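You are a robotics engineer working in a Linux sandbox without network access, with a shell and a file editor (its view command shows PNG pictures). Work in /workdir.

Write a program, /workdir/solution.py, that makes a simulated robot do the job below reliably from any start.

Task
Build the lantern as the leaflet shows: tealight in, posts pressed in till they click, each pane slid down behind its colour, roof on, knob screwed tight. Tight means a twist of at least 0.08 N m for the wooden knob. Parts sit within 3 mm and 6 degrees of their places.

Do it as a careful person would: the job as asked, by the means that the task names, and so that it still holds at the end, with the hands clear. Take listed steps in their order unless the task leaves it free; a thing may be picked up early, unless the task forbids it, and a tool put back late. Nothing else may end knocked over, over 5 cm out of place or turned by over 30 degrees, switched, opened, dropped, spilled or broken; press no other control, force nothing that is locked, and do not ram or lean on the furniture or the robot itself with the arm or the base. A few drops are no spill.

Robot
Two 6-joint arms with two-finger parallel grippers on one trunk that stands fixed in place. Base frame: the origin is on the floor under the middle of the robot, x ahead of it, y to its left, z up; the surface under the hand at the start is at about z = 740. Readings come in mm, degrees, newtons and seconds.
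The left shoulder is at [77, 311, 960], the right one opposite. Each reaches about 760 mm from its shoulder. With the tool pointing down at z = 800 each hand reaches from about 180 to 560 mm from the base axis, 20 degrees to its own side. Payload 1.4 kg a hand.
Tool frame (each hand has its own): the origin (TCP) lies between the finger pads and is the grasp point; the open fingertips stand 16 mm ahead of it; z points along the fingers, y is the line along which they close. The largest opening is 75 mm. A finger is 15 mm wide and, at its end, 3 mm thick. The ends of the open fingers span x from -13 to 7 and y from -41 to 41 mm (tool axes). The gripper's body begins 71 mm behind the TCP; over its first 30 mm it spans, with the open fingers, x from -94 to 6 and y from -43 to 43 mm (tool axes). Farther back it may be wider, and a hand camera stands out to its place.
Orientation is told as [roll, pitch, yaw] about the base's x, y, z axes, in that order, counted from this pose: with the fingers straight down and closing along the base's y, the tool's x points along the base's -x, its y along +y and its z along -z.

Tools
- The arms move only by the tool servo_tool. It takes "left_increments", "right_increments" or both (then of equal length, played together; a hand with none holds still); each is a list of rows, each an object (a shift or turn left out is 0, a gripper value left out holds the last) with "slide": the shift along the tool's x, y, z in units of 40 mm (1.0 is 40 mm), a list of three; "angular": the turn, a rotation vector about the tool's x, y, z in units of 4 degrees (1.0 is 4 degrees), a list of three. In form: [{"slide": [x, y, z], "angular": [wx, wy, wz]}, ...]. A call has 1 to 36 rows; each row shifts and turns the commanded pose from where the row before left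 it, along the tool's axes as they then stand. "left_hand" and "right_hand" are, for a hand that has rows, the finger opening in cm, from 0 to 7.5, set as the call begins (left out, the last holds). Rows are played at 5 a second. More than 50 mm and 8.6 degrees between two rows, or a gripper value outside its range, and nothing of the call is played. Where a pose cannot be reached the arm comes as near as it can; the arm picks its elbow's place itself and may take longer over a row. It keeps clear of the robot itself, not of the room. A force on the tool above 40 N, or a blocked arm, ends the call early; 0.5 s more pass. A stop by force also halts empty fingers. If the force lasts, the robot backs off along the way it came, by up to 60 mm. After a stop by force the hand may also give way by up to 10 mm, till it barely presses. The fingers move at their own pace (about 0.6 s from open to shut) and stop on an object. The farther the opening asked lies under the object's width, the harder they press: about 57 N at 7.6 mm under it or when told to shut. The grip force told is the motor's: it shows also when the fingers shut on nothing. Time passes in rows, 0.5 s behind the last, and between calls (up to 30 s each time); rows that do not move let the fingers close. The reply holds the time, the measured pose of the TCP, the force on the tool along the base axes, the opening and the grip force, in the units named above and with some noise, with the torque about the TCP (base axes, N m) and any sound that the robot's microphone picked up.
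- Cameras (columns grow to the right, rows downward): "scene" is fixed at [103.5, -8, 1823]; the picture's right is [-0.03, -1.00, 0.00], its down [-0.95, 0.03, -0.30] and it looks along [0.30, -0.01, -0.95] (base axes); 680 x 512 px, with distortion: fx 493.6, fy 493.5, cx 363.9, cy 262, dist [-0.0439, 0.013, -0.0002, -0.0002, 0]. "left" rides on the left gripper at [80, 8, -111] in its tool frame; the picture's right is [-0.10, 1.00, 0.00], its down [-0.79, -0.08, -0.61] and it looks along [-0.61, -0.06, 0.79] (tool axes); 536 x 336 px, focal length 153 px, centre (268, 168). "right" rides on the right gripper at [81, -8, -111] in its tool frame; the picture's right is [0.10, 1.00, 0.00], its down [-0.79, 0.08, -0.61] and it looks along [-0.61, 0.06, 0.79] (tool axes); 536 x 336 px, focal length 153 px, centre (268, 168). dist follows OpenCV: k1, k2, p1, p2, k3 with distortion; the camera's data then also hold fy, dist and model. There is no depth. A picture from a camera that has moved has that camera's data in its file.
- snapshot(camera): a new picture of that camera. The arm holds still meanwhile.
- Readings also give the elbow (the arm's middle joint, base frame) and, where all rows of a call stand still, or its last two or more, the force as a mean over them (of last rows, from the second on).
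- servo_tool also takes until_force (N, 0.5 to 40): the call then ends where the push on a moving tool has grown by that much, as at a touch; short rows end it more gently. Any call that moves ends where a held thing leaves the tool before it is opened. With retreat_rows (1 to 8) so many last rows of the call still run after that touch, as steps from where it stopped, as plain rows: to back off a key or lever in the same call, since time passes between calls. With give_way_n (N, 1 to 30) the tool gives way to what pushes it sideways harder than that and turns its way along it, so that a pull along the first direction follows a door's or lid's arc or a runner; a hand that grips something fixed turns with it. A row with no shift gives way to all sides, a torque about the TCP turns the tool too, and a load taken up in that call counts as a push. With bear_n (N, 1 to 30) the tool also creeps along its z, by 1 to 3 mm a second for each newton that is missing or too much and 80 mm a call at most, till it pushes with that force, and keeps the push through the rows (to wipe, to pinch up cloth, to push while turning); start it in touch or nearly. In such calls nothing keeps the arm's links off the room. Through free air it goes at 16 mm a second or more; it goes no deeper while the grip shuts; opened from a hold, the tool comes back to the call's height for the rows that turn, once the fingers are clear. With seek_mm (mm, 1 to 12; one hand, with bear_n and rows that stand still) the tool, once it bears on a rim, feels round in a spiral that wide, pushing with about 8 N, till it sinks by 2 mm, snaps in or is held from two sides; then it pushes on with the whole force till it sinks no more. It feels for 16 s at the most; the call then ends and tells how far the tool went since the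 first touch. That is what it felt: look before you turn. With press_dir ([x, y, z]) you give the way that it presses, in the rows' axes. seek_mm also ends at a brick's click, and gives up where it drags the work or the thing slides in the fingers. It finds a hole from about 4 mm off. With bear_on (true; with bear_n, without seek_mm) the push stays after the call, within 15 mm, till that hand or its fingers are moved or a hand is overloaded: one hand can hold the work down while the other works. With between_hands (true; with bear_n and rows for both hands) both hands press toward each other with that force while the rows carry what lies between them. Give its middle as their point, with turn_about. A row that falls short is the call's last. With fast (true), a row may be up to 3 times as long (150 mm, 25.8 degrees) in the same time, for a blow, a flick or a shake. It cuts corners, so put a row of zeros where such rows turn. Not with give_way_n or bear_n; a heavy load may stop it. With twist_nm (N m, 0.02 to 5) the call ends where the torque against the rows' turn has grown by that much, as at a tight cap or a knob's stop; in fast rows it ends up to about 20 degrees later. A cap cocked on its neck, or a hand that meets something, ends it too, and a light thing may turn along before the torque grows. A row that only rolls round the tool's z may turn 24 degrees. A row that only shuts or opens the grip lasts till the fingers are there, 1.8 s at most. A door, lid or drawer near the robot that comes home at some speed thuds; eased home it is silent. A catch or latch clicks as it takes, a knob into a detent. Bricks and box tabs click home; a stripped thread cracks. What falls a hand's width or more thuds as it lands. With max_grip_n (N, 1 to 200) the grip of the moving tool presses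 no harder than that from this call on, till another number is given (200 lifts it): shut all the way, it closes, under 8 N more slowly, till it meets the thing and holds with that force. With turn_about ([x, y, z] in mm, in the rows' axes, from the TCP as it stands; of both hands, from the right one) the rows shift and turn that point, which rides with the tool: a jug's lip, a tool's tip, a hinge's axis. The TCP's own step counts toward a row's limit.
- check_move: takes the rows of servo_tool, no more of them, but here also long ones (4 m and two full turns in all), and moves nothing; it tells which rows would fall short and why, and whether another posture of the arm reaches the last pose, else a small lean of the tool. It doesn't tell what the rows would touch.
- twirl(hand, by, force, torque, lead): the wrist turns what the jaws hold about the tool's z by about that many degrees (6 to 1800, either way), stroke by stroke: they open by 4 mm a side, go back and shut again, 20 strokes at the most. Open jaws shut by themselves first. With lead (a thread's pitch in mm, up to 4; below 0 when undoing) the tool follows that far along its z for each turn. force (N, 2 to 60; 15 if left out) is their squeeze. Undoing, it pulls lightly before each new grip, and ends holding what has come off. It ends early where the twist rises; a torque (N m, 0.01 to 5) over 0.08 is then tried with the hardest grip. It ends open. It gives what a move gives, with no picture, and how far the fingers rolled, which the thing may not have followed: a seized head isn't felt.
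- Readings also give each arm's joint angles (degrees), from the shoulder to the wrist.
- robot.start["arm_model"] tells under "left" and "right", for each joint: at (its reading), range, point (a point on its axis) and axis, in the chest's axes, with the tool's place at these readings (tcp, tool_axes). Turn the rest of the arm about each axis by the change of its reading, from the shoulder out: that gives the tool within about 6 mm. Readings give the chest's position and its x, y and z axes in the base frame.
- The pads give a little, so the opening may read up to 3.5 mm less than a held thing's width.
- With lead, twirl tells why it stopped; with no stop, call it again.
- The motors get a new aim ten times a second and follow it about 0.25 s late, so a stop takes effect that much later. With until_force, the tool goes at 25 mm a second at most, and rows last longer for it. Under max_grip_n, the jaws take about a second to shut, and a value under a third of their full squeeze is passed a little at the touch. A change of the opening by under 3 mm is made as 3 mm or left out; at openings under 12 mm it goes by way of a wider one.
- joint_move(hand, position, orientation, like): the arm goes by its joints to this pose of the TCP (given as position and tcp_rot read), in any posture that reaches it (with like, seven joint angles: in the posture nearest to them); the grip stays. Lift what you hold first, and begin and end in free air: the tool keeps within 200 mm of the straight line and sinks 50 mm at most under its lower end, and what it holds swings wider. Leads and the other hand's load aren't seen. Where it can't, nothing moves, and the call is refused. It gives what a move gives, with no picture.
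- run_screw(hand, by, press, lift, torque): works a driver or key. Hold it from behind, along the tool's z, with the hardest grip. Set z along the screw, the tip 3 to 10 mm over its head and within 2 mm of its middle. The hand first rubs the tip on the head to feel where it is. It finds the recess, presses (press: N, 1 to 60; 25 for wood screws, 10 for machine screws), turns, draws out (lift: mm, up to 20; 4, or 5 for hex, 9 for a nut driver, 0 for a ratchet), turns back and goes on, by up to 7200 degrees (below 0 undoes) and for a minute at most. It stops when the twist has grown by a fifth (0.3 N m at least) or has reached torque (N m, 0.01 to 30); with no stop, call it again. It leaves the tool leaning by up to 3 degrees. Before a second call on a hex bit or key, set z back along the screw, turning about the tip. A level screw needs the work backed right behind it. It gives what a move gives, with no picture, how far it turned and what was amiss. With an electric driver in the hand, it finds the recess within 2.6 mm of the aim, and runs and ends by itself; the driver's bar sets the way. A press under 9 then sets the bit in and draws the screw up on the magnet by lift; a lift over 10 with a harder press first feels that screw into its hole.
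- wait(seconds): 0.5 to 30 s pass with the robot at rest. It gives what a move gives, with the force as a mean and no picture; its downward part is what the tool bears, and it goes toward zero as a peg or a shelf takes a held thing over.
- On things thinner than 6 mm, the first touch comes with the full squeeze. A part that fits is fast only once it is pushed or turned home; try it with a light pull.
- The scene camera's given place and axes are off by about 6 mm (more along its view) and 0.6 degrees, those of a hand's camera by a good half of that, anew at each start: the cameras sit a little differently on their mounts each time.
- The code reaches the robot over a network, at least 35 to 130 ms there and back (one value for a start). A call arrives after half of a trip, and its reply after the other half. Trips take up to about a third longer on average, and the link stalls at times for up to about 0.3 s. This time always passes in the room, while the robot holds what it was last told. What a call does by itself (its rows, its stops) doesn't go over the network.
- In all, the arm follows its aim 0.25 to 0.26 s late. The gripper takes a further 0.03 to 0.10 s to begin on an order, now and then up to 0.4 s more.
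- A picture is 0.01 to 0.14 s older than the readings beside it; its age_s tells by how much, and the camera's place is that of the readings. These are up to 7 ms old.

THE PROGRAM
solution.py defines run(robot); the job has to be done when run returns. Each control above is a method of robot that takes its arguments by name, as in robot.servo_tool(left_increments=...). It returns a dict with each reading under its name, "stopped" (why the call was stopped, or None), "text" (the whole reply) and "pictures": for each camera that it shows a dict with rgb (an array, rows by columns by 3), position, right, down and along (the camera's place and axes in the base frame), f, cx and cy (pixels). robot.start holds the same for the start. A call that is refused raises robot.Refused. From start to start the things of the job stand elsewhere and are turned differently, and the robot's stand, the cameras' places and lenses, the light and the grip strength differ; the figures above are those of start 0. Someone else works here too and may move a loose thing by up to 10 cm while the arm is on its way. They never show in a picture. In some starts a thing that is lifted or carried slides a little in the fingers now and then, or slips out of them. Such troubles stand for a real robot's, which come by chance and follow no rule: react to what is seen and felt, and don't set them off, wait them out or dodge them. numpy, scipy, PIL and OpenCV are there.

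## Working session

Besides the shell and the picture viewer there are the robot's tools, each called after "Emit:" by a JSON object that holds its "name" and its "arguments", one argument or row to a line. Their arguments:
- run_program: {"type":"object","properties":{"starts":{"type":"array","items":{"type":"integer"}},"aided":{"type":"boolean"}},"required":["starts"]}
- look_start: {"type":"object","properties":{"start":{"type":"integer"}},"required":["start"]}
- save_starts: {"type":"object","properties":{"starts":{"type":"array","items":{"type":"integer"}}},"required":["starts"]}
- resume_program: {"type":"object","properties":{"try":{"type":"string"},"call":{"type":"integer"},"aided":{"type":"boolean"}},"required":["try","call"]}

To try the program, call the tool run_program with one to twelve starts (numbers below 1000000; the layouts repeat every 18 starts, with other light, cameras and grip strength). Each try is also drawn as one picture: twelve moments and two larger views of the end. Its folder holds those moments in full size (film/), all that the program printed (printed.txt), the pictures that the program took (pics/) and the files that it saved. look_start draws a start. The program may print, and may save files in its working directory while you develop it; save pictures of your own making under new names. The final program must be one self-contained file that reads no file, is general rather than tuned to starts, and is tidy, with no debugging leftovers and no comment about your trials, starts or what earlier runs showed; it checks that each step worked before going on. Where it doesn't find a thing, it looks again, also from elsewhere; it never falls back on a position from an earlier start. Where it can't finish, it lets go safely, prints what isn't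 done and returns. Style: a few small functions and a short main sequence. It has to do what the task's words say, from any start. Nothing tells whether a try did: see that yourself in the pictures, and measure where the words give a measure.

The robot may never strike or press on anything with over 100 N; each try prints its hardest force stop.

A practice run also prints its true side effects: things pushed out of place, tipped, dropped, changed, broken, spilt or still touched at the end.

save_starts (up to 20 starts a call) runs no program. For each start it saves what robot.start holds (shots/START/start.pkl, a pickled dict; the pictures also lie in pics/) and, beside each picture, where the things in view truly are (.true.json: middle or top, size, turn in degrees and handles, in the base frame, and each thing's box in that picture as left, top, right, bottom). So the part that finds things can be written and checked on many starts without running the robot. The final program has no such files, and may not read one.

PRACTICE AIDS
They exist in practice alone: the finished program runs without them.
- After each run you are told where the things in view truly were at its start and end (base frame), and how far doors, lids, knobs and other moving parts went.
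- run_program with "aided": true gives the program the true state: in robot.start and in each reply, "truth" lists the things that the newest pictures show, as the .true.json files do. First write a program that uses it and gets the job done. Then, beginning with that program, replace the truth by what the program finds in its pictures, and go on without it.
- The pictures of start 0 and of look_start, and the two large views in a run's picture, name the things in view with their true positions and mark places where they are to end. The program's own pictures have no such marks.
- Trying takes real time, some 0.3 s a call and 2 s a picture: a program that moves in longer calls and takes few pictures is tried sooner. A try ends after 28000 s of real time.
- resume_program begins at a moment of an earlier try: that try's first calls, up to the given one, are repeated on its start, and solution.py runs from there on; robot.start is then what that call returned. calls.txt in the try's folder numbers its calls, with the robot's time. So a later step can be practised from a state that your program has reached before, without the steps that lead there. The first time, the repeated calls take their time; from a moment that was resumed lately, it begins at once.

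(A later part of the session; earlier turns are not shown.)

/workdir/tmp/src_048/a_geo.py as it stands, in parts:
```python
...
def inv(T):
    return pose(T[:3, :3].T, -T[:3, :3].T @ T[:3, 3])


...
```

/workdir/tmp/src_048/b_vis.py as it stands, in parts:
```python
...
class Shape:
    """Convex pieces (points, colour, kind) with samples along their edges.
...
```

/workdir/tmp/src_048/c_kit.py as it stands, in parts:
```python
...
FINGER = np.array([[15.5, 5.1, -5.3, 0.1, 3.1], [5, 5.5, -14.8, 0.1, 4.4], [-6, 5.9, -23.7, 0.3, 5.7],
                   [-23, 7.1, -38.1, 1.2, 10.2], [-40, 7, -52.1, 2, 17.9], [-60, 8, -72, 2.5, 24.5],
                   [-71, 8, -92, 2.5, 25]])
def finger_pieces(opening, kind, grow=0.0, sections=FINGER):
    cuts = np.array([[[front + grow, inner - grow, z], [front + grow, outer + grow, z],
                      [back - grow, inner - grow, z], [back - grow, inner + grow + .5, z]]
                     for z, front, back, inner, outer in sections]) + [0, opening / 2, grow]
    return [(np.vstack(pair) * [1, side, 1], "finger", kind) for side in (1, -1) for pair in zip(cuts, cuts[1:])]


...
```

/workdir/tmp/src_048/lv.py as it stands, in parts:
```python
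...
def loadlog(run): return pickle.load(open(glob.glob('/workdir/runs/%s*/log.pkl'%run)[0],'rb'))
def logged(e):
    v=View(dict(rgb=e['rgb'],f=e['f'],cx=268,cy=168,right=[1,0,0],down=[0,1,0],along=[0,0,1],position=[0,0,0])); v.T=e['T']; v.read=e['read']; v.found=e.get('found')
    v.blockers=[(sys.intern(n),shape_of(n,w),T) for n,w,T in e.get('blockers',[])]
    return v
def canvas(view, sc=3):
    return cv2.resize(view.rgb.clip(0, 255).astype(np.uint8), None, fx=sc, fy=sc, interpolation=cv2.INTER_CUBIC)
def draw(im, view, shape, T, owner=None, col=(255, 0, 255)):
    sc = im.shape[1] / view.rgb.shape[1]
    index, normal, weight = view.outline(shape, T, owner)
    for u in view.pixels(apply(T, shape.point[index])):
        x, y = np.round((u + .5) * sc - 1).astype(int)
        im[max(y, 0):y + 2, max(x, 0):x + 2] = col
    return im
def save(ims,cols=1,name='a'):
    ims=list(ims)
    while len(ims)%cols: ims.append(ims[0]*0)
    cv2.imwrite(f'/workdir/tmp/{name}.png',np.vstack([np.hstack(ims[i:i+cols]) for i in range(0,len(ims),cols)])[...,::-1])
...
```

View /workdir/runs/056_start115/film.png

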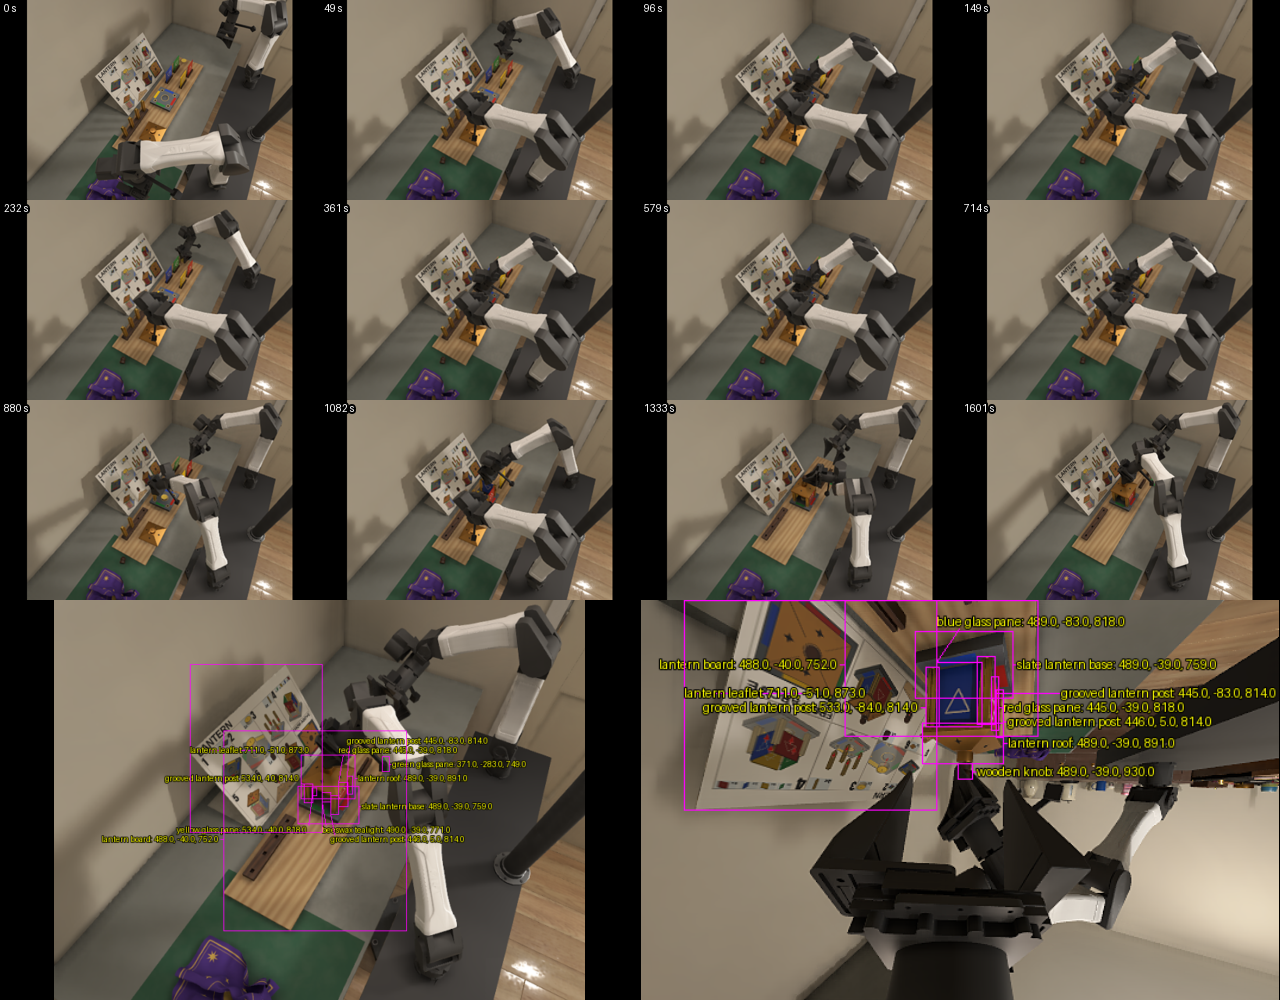

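```bash
cd /workdir; sed -n 1,100p runs/056_start115/printed.txt | cut -c1-190
```

```text
[1 2s]     swing r [ 379.3 -219.6  947.7] yaw 30 lean 25 lag [-0.6  0.4 -2.3]
[3 5s]     swing l [380.4 219.7 947.9] yaw -30 lean 25 lag [ 0.4 -0.3 -2.1]
[5 7s]     swing r [ 400.5 -130.5  950.4] yaw 10 lean 25 lag [ 0.5 -0.5  0.4]
[7 9s]     swing l [399.3 128.4 950.5] yaw -10 lean 25 lag [-0.7 -1.6  0.5]
[8 9s] fingers right False [0.9 0.  3.3]
[8 9s] fingers left True [-4.6  0.8 -4.5]
[9 11s]     swing r [ 340.3 -150.4  950.4] yaw 40 lean 25 lag [ 0.3 -0.4  0.4]
[11 13s]     swing l [339.7 150.4 948.8] yaw -40 lean 25 lag [-0.3  0.4 -1.2]
[12 13s] fingers right False [0.9 0.  3.3]
[12 13s] fingers left True [-4.6  1.3 -5.2]
[13 16s]     swing r [ 331.3 -199.3  949.7] yaw 0 lean 25 lag [ 1.3  0.7 -0.3]
[15 17s]     swing l [330.9 197.9 949.9] yaw -0 lean 25 lag [ 0.9 -2.1 -0.1]
[16 17s] fingers right False [0.8 0.5 2.5]
[16 17s] fingers left True [-4.6  1.3 -5.3]
[17 20s]     swing r [ 428.6 -169.8  949.6] yaw 20 lean 25 lag [-1.4  0.2 -0.4]
[19 21s]     swing l [429.3 170.1 950.7] yaw -20 lean 25 lag [-0.6  0.1  0.7]
[20 21s] fingers right False [ 0.9 -1.   5.1]
[20 21s] fingers left True [-4.6  1.3 -5.3]
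[21 24s]     swing l [-100.   150.9  220.3] yaw -25 lean 10 lag [0.1 0.8 0.3]
[22 24s]     look l 10 0.81 jump [-1.  17.6  0.6  0.7  1.1  0.6] base [-0.1  0.1 -0.2]
[23 26s]     swing l [-40.6 140.7 170. ] yaw -50 lean 35 lag [-0.6  0.8 -0.1]
[24 26s]     look l 11 0.80 jump [ 0.1 -2.5  2.   1.1  0.2 -0.3] base [-0.   0.3 -0.2]
[25 29s]     swing l [-69.6 199.7 189.9] yaw 10 lean 30 lag [ 0.5 -0.3 -0.2]
[26 29s]     look l 12 0.80 jump [-0.7 -0.8  0.1  0.3  0.3  0.1] base [ 0.2  0.3 -0.1]
[27 31s]     swing r [ -99.3 -151.   220.6] yaw 25 lean 10 lag [ 0.6 -1.   0.7]
[28 31s]     look r 13 0.72 jump [ 1.6 14.8 -5.8  0.9 -2.1 -0.2] base [ 0.2  0.5 -0. ]
[29 33s]     swing r [ -40.  -141.1  170.3] yaw 50 lean 35 lag [-0.1 -1.   0.2]
[30 33s]     look r 14 0.76 jump [ 2.7 -0.4 -1.1  0.8 -0.  -0.5] base [ 0.2  0.5 -0. ]
[31 36s]     swing r [ -67.6 -200.4  191. ] yaw -10 lean 30 lag [ 2.4 -0.4  0.9]
[32 36s]     look r 15 0.74 jump [ 2.9 -0.  -1.6  0.1  0.3 -0.3] base [0.2 0.7 0. ]
[33 39s]     swing l [-71.2 190.3 198.2] yaw -64 lean 56 lag [-1.2  0.3 -1.8]
[33 39s] ===== tealight 0
[34 41s]     swing r [ -34.  -344.6  122. ] yaw -0 lean 10 lag [ 0.3 -2.1  1.8]
[35 41s]     look r 16 0.80 jump [-0.1  0.5  0.  -0.5 -0.2  0.2] base [0.1 0.7 0.1]
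[35 41s]    spot tealight 16 True [  40.  -365.2  -20.3   -0.2    1.7    0.1] [87.  42.  38.3  4.8  1. ]
[35 41s]     swing lack 0.21 2 [ -25.6 -346.1  112. ]
[35 41s]     swing lack 0.14 3 [  23.5 -358.5   71.5]
[35 41s]     swing lack 0.24 3 [  27.5 -359.4   84.2]
[35 41s]     swing lack 0.24 3 [ -28.4 -353.7  110.8]
[36 43s]     swing r [ -74.9 -345.   209.8] yaw -1 lean 12 lag [ 0.7  1.1 -2.2]
[37 46s]     swing r [  39.2 -365.6   36.2] yaw 0 lean 25 lag [-1.5 -1.9  2.3]
[38 46s]     look r 17 0.70 jump [ 1.9  1.5  0.9 -0.   0.  -0.1] base [0.1 0.7 0.1]
[38 46s]    spot tealight 17 True [  40.3 -365.2  -20.    -0.7    0.1    0.4] [91.4  4.1  0.   0.4  0.  91.7]
[38 46s]   plan tealight 4.3 yaw 60 lean 24 -> yaw 0 lean 25 cpu 5
[39 49s]     swing r [  38.3 -369.6   40.3] yaw 60 lean 24 lag [ 0.5 -0.4  1.2]
[40 49s]     look r 18 0.77 jump [-1.4 -0.2 -0.1 -0.  -0.2 -0.1] base [0.1 0.7 0.1]
[40 49s]      confirm tealight [18] 0.73 (0.73 0.79) moved [ 0.3  0.1  0.2 -0.1 -0.3  0.3] | est [  40.6 -365.   -12.6] true [  40. -365.  -13.] tilt 0
[42 51s]     look r 19 0.73 jump [ 0.3 -0.3  0.  -0.   0.1 -0. ] base [0.1 0.7 0.1]
[42 51s]      confirm tealight [19] 0.82 (0.69 0.82) moved [1.2 0.7 0.2 0.6 1.2 0.2] | est [  41.8 -364.3  -12.4] true [  40. -365.  -13.] tilt 0
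[44 52s]     look r 20 0.69 jump [ 0.5 -0.2 -0.3 -0.   0.   0. ] base [0.1 0.7 0.1]
[44 52s]      confirm tealight [20] 0.70 (0.70 0.72) moved [-1.   1.   0.   0.3 -0.6 -0.5] | est [  40.8 -363.3  -12.4] true [  40. -365.  -13.] tilt 0
[45 53s]     settled [ 0.  -0.6  0.2] [-0.6  0.3 -0.1] lag [-1.1 -1.1  1.1]
[46 56s]     fingers r 0 -> 37.8 13.5
[48 58s]     look r 21 0.73 jump [ 0.8  0.   0.4 -0.  -0.1  0.1] base [0.1 0.6 0.1]
[48 58s]      watch tealight [21] 0.75 (0.75 0.77) moved [-1.1  0.3 -0.8  0.1 -0.2 -0.1] | est [  40.7 -364.1   21.9] true [  40. -365.   21.] tilt 0
[48 58s]     swing lack 1.34 2 [  41.4 -232.6   40. ]
[48 58s]     swing lack 1.33 3 [  43.2 -312.    54. ]
[48 58s]     swing lack 1.35 3 [  44.8 -312.3   70.9]
[48 58s]     swing lack 0.93 3 [  26.7 -317.8   52.7]
[48 58s]     swing lack 0.67 3 [  30.8 -328.    67. ]
[48 58s]     swing lack 1.29 3 [  41.7 -312.5   71.3]
[48 58s]     swing lack 1.35 3 [ -49.7 -199.4   85.6]
[48 58s]     swing lack 1.07 3 [  32.6 -297.2   56.6]
[48 58s]     swing lack 1.33 3 [  54.  -323.7   86.1]
[48 58s]     swing lack 0.57 4 [  30.8 -328.   107. ]
[48 58s]     swing lack 0.40 4 [  37.3 -342.1  109.7]
[48 58s]     swing lack 0.58 4 [ -19.2 -328.1  107. ]
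[49 62s]     swing r [ -17.1 -327.6  164.5] yaw 55 lean 21 lag [ 2.1  0.4 -2.5]
[50 63s]     swing r [  -9.1 -233.2  140. ] yaw 39 lean 15 lag [-0.6 -0.6 -0.1]
[51 66s]     swing r [-7.3 -0.4 53.8] yaw 1 lean 24 lag [-2.  -0.6  1.4]
[52 66s]     look r 22 0.80 jump [ 0.3 -1.1  1.8  0.3  0.2 -0.3] base [0.3 0.2 0. ]
[53 66s]     look l 23 0.77 jump [-1.  -0.9 -0.6 -0.1 -0.1 -0.1] base [ 0.   0.1 -0. ]
[53 66s]      watch tealight [22, 23] 0.66 (0.66 0.60) moved [-0.3  0.  -0.3 -0.   0.2 -0. ] | est [-2.1 -1.  37.9] true [-3. -1. 37.] tilt 1
[55 68s]     look r 24 0.70 jump [-0.9 -0.9  0.2  0.   0.   0.1] base [ 0.3  0.2 -0. ]
[56 68s]     look l 25 0.76 jump [-0.1 -0.  -0.  -0.   0.  -0. ] base [ 0.1  0.2 -0.1]
[56 68s]      base? 0.70 [ 0.2  0.5 -0. ]
[56 68s]      base? 0.70 [0.1 0.5 0. ]
[56 68s]      base? 0.68 [-0.   0.2 -0.2]
[56 68s]      base? 0.68 [-0.1  0.2 -0.2]
[56 68s]      watch tealight [24, 25] 0.78 (0.78 0.75) moved [-0.2  0.2 -0.1  0.  -0.  -0. ] | est [ 0.4 -0.4 16.7] true [ 0. -1. 16.] tilt 1
[58 71s]     settled [ 0.1 -0.5 -0.2] [0. 0. 0.] lag [-0.7 -0.7  1.3]
[59 72s]       sink [0.6 0.1 7.6] [ 0.1 -0.1 -0. ] lag [-0.2 -0.5  1.5] limit 6.8 F [-0.8 -1.4  1.5] [-0.1  0.  -0.2] 
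[60 73s]       sink [ 0.5 -0.1  5.3] [-0.  -0.2 -0. ] lag [-0.  -0.6  2.7] limit 6.8 F [3.3 3.3 5. ] [-0.  -0.1 -0.2] 
[61 74s]       sink [0.1 0.2 4.5] [-0.1 -0.2  0. ] lag [-0.2 -0.3  5.4] limit 6.8 F [-5.3 -4.3  7.7] [ 0.  -0.3 -0.2] 
[62 75s]       sink [ 0.6 -0.9  3.5] [-0.1  0.   0. ] lag [ 0.5 -1.3  8. ] limit 6.8 F [-7.5 -5.2 12.3] [ 0.1 -0.2 -0.3] 
[64 77s]     look r 26 0.71 jump [ 1.1  0.5  0.5  0.   0.1 -0.1] base [ 0.4  0.3 -0.1]
[65 77s]     look l 27 0.76 jump [-0.1  0.  -0.1 -0.   0.  -0. ] base [ 0.1  0.2 -0.1]
[65 77s]      watch tealight [26, 27] 0.82 (0.82 0.78) moved [-0.1  0.2 -0.1  0.  -0.  -0. ] | est [ 0.6 -0.7 13.6] true [-1. -1. 13.] tilt 1
[67 78s]     look r 28 0.70 jump [-0.5 -0.5 -0.1  0.  -0.   0.1] base [ 0.3  0.3 -0.1]
[68 78s]     look l 29 0.76 jump [-0.  -0.  -0.1 -0.   0.  -0. ] base [ 0.1  0.2 -0. ]
[68 78s]      watch tealight [28, 29] 0.79 (0.79 0.75) moved [-0.   0.2 -0.1  0.  -0.1 -0. ] | est [ 0.2 -0.2 13.6] true [-1. -1. 13.] tilt 1
[71 81s]     settled [0.7 1.5 1.4] [-0.3 -0.1  0. ] lag [ 1.1 -0.2  1.1]
[72 83s]       sink [-1.4 -0.4 10. ] [0.1 0.2 0. ] lag [-0.5 -1.1  2.2] limit 5.2 F [ 0.5 -0.1  2.5] [-0.   0.1  0.1] 
[73 84s]       sink [-0.9 -0.7  6. ] [0.  0.3 0. ] lag [-0.8 -1.6  1.8] limit 5.2 F [-4.1 -2.4  1.9] [0.  0.3 0.1] 
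[74 85s]       sink [-0.7  0.1  4.3] [-0.3  0.1  0.1] lag [-1.3 -1.2  3.5] limit 5.2 F [-3.3 -2.9  6.9] [ 0.2  0.4 -0.1] 
[75 86s]       sink [-0.5 -0.5  3.9] [-0.3  0.1  0.2] lag [-1.5 -1.7  6.6] limit 5.2 F [-6.7 -4.2 11.4] [ 0.3  0.5 -0.3] 
[77 87s]     look r 30 0.72 jump [ 0.  -0.   0.1 -0.   0.   0. ] base [ 0.4  0.3 -0.1]
[78 87s]     look l 31 0.77 jump [-0.1  0.  -0.1  0.   0.  -0. ] base [ 0.1  0.2 -0.1]
[78 87s]      base? 0.69 [-0.1  0.2 -0.1]
[78 87s]      base? 0.69 [-0.1  0.2 -0.2]
```

```bash
cd /workdir; sed -n 1200,1259p runs/056_start115/printed.txt | cut -c1-190
```

```text
[1093 1132s] ===== green pane 6
[1093 1132s]   plan green pane 2.4 yaw -90 lean 35 -> yaw 1 lean 35 cpu 93
[1093 1132s]     swing lack 1.20 2 [ 38.9 -64.7  89.6]
[1093 1132s]     swing lack 0.88 3 [ 42.5 -38.7 121.5]
[1093 1132s]     swing lack 0.48 3 [  50.4 -235.5  103.6]
[1093 1132s]     swing lack 0.87 3 [ 28.9 -10.5 117. ]
[1093 1132s]     swing lack 0.30 3 [  46.6 -241.4  105.8]
[1093 1132s]     swing lack 0.70 3 [  44.5 -233.    99.9]
[1093 1132s]     swing lack 0.53 3 [ 27.2   1.8 119.8]
[1093 1132s]     swing lack 0.65 3 [ 26.1   2.9 121. ]
[1093 1132s]     swing lack 0.43 3 [  51.1 -235.5  104.3]
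[1094 1136s]     swing r [ -9.7 -66.8 183.7] yaw 39 lean 26 lag [ 1.3 -1.9 -5.8]
[1095 1141s]     swing r [  92.3 -237.1  139.5] yaw -78 lean 28 lag [ -2.   -0.7 -10. ]
[1096 1142s]     swing r [  54.1 -269.9   94.7] yaw -90 lean 34 lag [ 0.1  0.3 -7.3]
[1097 1142s]     look r 278 0.77 jump [ 1.2 -0.4 -1.  -0.   0.   0. ] base [0.8 0.1 0.5]
[1099 1144s]     look r 279 0.73 jump [-0.2 -0.4 -0.2  0.   0.  -0. ] base [0.8 0.1 0.5]
[1101 1145s]     look r 280 0.71 jump [-0.8  0.2  0.5 -0.   0.   0.1] base [0.8 0.1 0.5]
[1104 1148s]     settled [-1.1 -0.6 -1.6] [ 0.3  0.  -0.2] lag [ -0.8   0.  -10. ]
[1105 1150s]     fingers r 0 -> 2.2 55.2
[1107 1152s]     look r 281 0.74 jump [ 0.7 -0.1  0.2 -0.  -0.  -0. ] base [0.8 0.1 0.5]
[1107 1152s]     swing lack 1.33 2 [ 33.6 -35.9 160.2]
[1107 1152s]     swing lack 0.49 3 [ 46.6 -77.5 178. ]
[1107 1152s]     swing lack 0.80 3 [ 53.3 -73.2 170.6]
[1107 1152s]     swing lack 0.48 3 [ 15.5 -91.2 171.6]
[1108 1155s]     swing r [  5.6 -24.3 260.5] yaw -25 lean 34 lag [ 1.2 -1.3 -6.2]
[1109 1156s]     swing r [  0.3  42.2 189. ] yaw 0 lean 34 lag [-0.5 -1.9 -2.6]
[1110 1156s]     look r 282 0.85 jump [ 0.3 -0.3 -0.4 -0.1 -0.1 -0.2] base [0.4 0.4 0.5]
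[1111 1156s]     look l 283 0.81 jump [ 0.1 -0.   0.   0.   0.  -0. ] base [0.3 0.4 0.3]
[1111 1156s]      watch green pane [282, 283] 0.68 (0.68 0.69) moved [-0.3  0.3 -2.2  0.1 -0.   0.3] | est [ -2.2  42.8 168.1] true [ -1.  43. 168.] tilt 1
[1113 1158s]     look r 284 0.90 jump [ 0.1  0.2 -0.  -0.  -0.  -0. ] base [0.3 0.4 0.4]
[1114 1158s]     look l 285 0.80 jump [ 0.  0.  0.  0. -0.  0.] base [0.3 0.4 0.3]
[1114 1158s]      watch green pane [284, 285] 0.68 (0.68 0.68) moved [-0.   0.3  0.1  0.1 -0.2  0.3] | est [ -1.9  42.8 150.8] true [  0.  43. 151.] tilt 1
[1117 1161s]     settled [0.4 0.3 0.1] [ 0.2  0.  -0. ] lag [-0.5 -0.3 -4.7]
[1118 1162s]       sink [ -1.5  -2.6 101.2] [-0.3  0.3 -0.1] lag [-1.7 -2.6 -6. ] limit 5.0 F [8.4 7.  3.1] [-0.3  1.1 -0. ] 
[1119 1164s]       sink [-0.8 -1.  98.9] [-0.3  0.2  0. ] lag [-1.9 -2.5 -4.8] limit 5.0 F [-7.9 -7.5 -2.8] [-0.1  1.3 -0.2] 
[1120 1164s]       sink [ 0.8 -0.  93.8] [-0.  -0.1  0. ] lag [-1.  -2.2 -6.3] limit 5.0 F [1.8 1.  0.4] [-0.3  1.1 -0.1] 
[1121 1166s]       sink [-0.2  0.6 89.5] [-0.  -0.1  0. ] lag [-1.5 -1.5 -7.1] limit 5.0 F [5.5 4.8 0.4] [-0.3  1.1 -0.1] 
[1122 1167s]       sink [ 0.   0.4 66.9] [ 0.1 -0.3  0. ] lag [-1.7 -1.2 -4.6] limit 5.0 F [2.7 2.6 0.2] [-0.4  0.8 -0.1] 
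[1123 1169s]       sink [ 0.8 -0.7 43. ] [-0.  -0.1 -0.1] lag [-1.1 -1.8 -3.6] limit 5.0 F [-0.1  0.4  1. ] [-0.3  0.7 -0. ] 
[1124 1170s]       sink [ 0.1 -0.2 17.7] [ 0.1 -0.1 -0. ] lag [-1.5 -1.7 -3.9] limit 5.0 F [-0.7  0.1  1.6] [-0.4  0.6 -0. ] 
[1125 1172s]       sink [-0.   0.3  5.2] [-0. -0.  0.] lag [-1.7 -1.3 -2.7] limit 5.0 F [-0.4 -1.1  0.6] [-0.3  0.7 -0. ] 
[1126 1173s]       sink [0.1 0.1 1.1] [-0.  -0.1 -0.1] lag [-1.7 -1.1 -3.4] limit 5.0 F [ 0.1 -0.2  1.2] [-0.3  0.6  0. ] 
[1127 1174s]       sink [ 0.1 -0.3 -0.3] [-0.1 -0.1 -0.1] lag [-1.7 -1.3 -1.3] limit 5.0 F [0.6 1.1 6.4] [-0.2  0.5  0. ] 
[1128 1175s]       sink [ 0.5 -1.2 -1.2] [-0.1 -0.1 -0.2] lag [-1.2 -2.3  1.3] limit 5.0 F [-0.8 -0.5  9.6] [-0.1  0.4  0.1] 
[1129 1176s]       sink [ 0.4 -0.8 -1.9] [-0.2  0.  -0. ] lag [-0.9 -2.5  4. ] limit 5.0 F [-5.9 -4.5 13.7] [ 0.1  0.5 -0. ] 
[1130 1177s]       sink [ 1.1 -1.1 -2.6] [-0.4 -0.4 -0.1] lag [-0.4 -2.9  6.8] limit 5.0 F [-1.6  0.5 18.9] [ 0.4  0.1 -0.2] 
[1132 1180s]     fingers r 30 -> 30.2 0.1
[1134 1182s]     look r 286 0.86 jump [ 0.3  0.3  0.4 -0.   0.1 -0.1] base [0.7 0.1 0.9]
[1135 1182s]     look l 287 0.78 jump [ 0.   0.   0.1  0.  -0.  -0. ] base [0.8 0.5 0.7]
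[1135 1182s]     swing lack 1.00 2 [  0.5  31.1 109.6]
[1135 1182s]     swing lack 0.36 3 [  0.8  38.4 121.2]
[1135 1182s]     swing lack 0.13 3 [  1.5  40.7 120.7]
[1135 1182s]     swing lack 0.35 3 [-19.2  38.3 125.1]
[1135 1182s]     swing lack 0.17 3 [ -6.7  41.1 124.7]
[1135 1182s]     swing lack 0.44 3 [  1.5  26.5 120.7]
[1135 1182s]     swing lack 0.31 3 [-40.4  42.1 130.3]
[1135 1182s]     swing lack 0.35 3 [-39.5  81.  159.6]
[1136 1185s]     swing r [ -4.7  27.3 223.2] yaw 3 lean 29 lag [ 0.1  0.8 -4.2]
[1137 1188s]     swing r [ -69.  -192.4  192.3] yaw 65 lean 56 lag [ 0.8 -2.3 -7.6]
[1137 1188s] ===== roof 9
```

```bash
cd /workdir; cat > tmp/ff.py <<'E'
import sys,re
run=sys.argv[1]; side=sys.argv[2]
sys.argv=['x']
exec(open('/workdir/src/lv.py').read())
log=loadlog(run)
es=[e for e in log[:10] if e['side']==side and 'mount' not in e]
e1=[e for e in log if e['side']==side and 'mount' in e][0]
ims=[]
for e in es[:4]:
    v=logged(e); v.blockers=[]
    given=inv(inv(e['reading'])@e['read'])
    fingers=Shape(*finger_pieces(e['width'], "body", sections=FINGER[:5]), step=2)
    im=canvas(v,4)
    draw(im,v,fingers,given,None,(0,255,255))
    draw(im,v,fingers,inv(e1['mount']),None,(255,0,255))
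    ims.append(im[4*130:4*250,4*180:4*360])
    print(e['rgb'][200:215,215:222].mean((0,1)), e['rgb'][200:215,315:322].mean((0,1)))
save(ims,2)
E
python tmp/ff.py 056_start115 right; grep -h "^\[.*fingers \(right\|left\)" runs/0[345]*/printed.txt | awk '{print $4,$5}' | sort | uniq -c; grep -c "fingers \(right\|left\) False" runs/0[345]*/printed.txt | grep -v ":0"
```

```text
      4 left False
    130 left True
     12 right False
    122 right True
runs/038_start56/printed.txt:4
runs/049_start200/printed.txt:4
runs/056_start115/printed.txt:4
runs/056_start200/printed.txt:4Traceback (most recent call last):
  File "/workdir/tmp/ff.py", line 5, in <module>
    log=loadlog(run)
  File "<string>", line 10, in loadlog
IndexError: list index out of range
```

View /workdir/tmp/a.png

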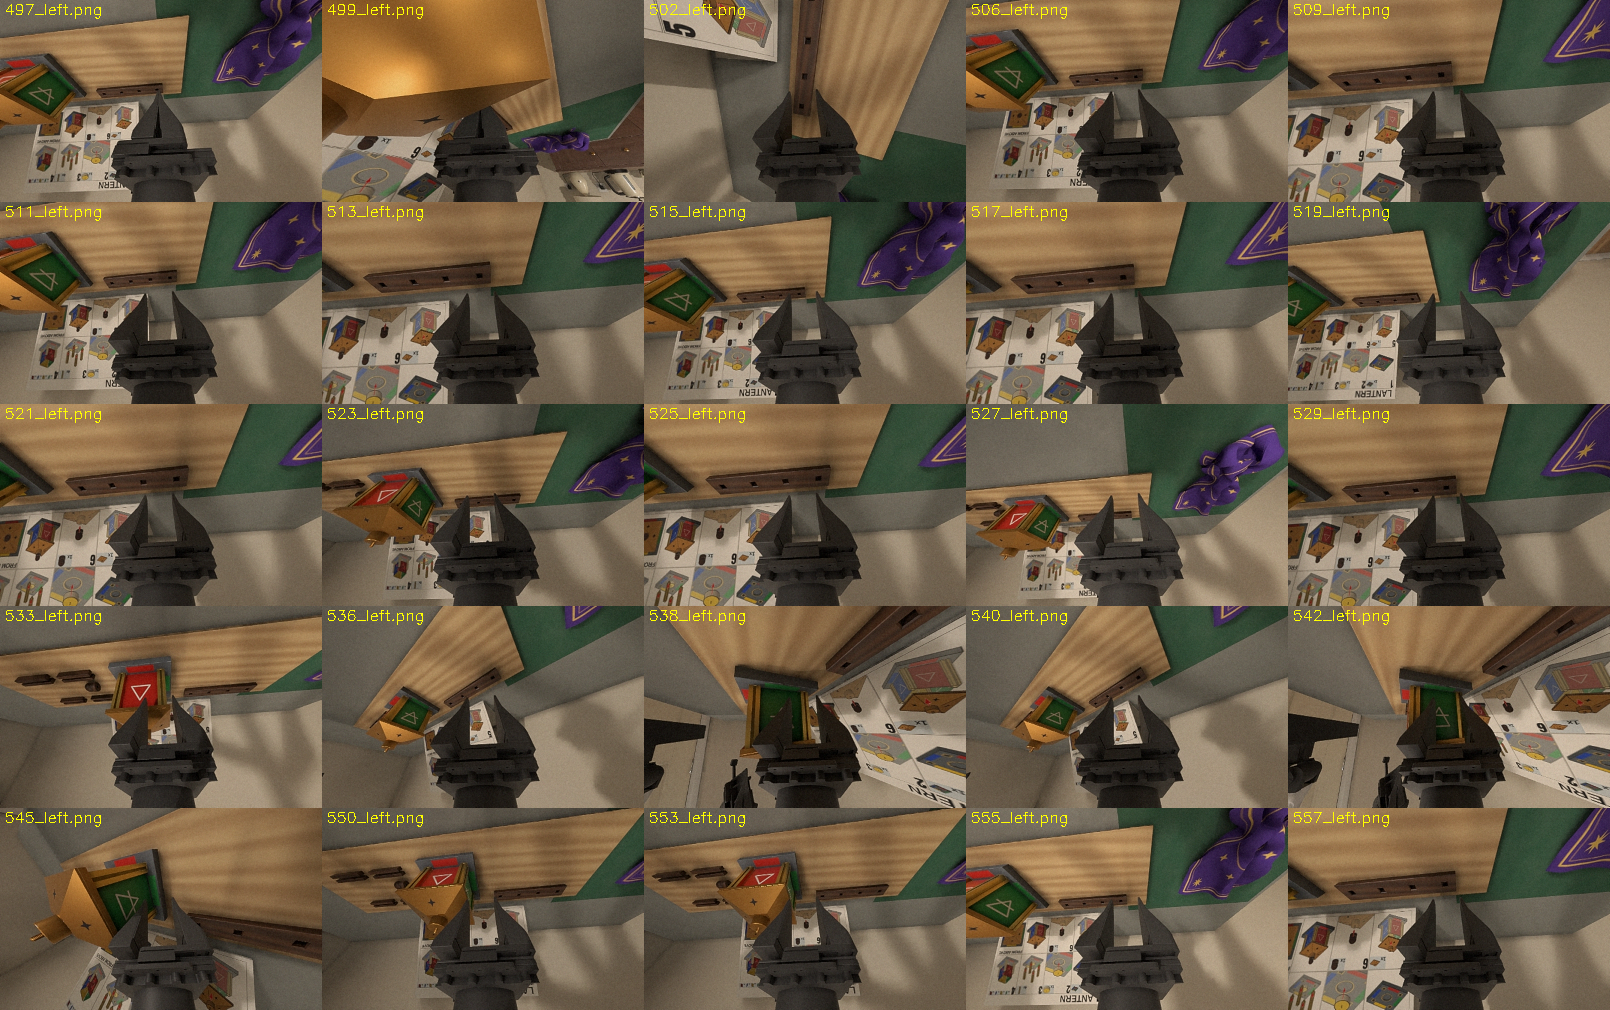

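```bash
cd /workdir; ls runs/056_start115 | head -30; ls runs/056_start115/pics | sort -n | head -30 | tr '\n' ' '; grep "fingers \(right\|left\)" runs/038_start56/printed.txt runs/056_start200/printed.txt; cat src/offline.py | head -60; ls shots | tr '\n' ' '; df -h /workdir | tail -1
```

```text
calls.pkl
calls.txt
cp_1008.pkl
cp_1050.pkl
cp_1093.pkl
cp_1137.pkl
cp_1176.pkl
cp_33.pkl
cp_810.pkl
cp_848.pkl
cp_885.pkl
cp_926.pkl
cp_965.pkl
film
film.png
log.pkl
pics
printed.txt
solution.py
000_left.json 000_left.png 000_right.json 000_right.png 000_scene.json 000_scene.png 002_right.json 002_right.png 004_left.json 004_left.png 007_right.json 007_right.png 009_left.json 009_left.png 012_right.json 012_right.png 014_left.json 014_left.png 016_right.json 016_right.png 019_left.json 019_left.png 021_right.json 021_right.png 023_left.json 023_left.png 026_left.json 026_left.png 028_left.json 028_left.png runs/038_start56/printed.txt:[8 8s] fingers right True [0.9 1.  3.8]
runs/038_start56/printed.txt:[8 8s] fingers left False [1.3 1.5 0.4]
runs/038_start56/printed.txt:[12 12s] fingers right True [0.9 0.1 5.3]
runs/038_start56/printed.txt:[12 12s] fingers left False [ 1.4 -3.4 15.4]
runs/038_start56/printed.txt:[16 16s] fingers right True [1.  0.1 5.3]
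runs/038_start56/printed.txt:[16 16s] fingers left False [ 1.5 -3.8 16.7]
runs/038_start56/printed.txt:[20 19s] fingers right True [ 1.  -0.2  5.8]
runs/038_start56/printed.txt:[20 19s] fingers left False [ 2.2 -3.5 13.7]
runs/056_start200/printed.txt:[8 8s] fingers right False [ 0.1  2.5 -3. ]
runs/056_start200/printed.txt:[8 8s] fingers left True [-1.4 -0.6 -6.5]
runs/056_start200/printed.txt:[12 12s] fingers right False [ 0.1  1.9 -1.8]
runs/056_start200/printed.txt:[12 12s] fingers left True [-1.4 -0.6 -6.6]
runs/056_start200/printed.txt:[16 16s] fingers right False [ 0.1  1.8 -1.7]
runs/056_start200/printed.txt:[16 16s] fingers left True [-1.4 -0.6 -6.5]
runs/056_start200/printed.txt:[20 20s] fingers right False [ 0.1  2.  -2. ]
runs/056_start200/printed.txt:[20 20s] fingers left True [-1.4 -0.6 -6.6]
"""Restores a checkpoint offline, with stub motions."""
import sys; _argv=sys.argv; sys.argv=['x']
exec(open('/workdir/src/plantest.py').read())
sys.argv=_argv
def restore(path):
    class U(pickle.Unpickler):
        def persistent_load(self, k): return None if k == "robot" else eval(k, globals())
    b=U(open(path,'rb')).load()[1]; return b
def why(arm,T,opening,load=None,but=None):
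    own=[('hand',hand_shape(round(opening),arm.sign),T)]+([('load',load.shape,T@load.local)] if load else [])
    things=[('surr',SURROUNDINGS,np.eye(4)),('trunk',TRUNK,inv(arm.bench.frame))]+[(p.name,p.shape,p.T) for p in arm.bench.known() if p is not load and p is not but]
    r=[(round(clearance(s,P,s2,P2),1),n,n2) for n,s,P in own for n2,s2,P2 in things]
    r+=[(round(clearance(s,P,hand_shape(round(arm.other.width),-arm.sign),arm.other.T)-25,1),n,'other') for n,s,P in own]
    return min(r)
0 1 10 11 12 13 14 15 16 17 2 3 4 5 6 7 8 9 /dev/vda        252G   16G   66G  20% /
```

```bash
cd /workdir; cat > tmp/ff.py <<'E'
import sys,re
ARGS=sys.argv[1:]
sys.argv=['x']
exec(open('/workdir/src/lv.py').read())
ims=[]
for RUN,side in zip(ARGS[::2],ARGS[1::2]):
    log=loadlog(RUN)
    es=[e for e in log[:10] if e['side']==side and 'mount' not in e]
    e1=[e for e in log if e['side']==side and 'mount' in e][0]
    for e in es[:2]:
        v=logged(e); v.blockers=[]
        given=inv(inv(e['reading'])@e['read'])
        fingers=Shape(*finger_pieces(e['width'], "body", sections=FINGER[:5]), step=2)
        im=canvas(v,4)
        draw(im,v,fingers,given,None,(0,255,255))
        draw(im,v,fingers,inv(e1['mount']),None,(255,0,255))
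        ims.append(im[4*130:4*240,4*170:4*366])
        print(RUN, e['rgb'][200:215,205:212].mean((0,1)), e['rgb'][200:215,322:328].mean((0,1)))
save(ims,2)
E
python tmp/ff.py 056_start115 right 056_start200 right 038_start56 left
```

```text
056_start115 [40.1 34.6 23.6] [33.6 28.8 18.7]
056_start115 [40.4 34.8 23.3] [39.5 34.6 24.4]
056_start200 [41.6 33.  25.9] [33.1 25.5 18.7]
056_start200 [35.6 27.9 20.6] [38.8 30.  24.1]
038_start56 [49.9 35.8 24.2] [45.2 30.8 20.2]
038_start56 [45.9 31.5 21.2] [57.9 41.6 29.5]
```

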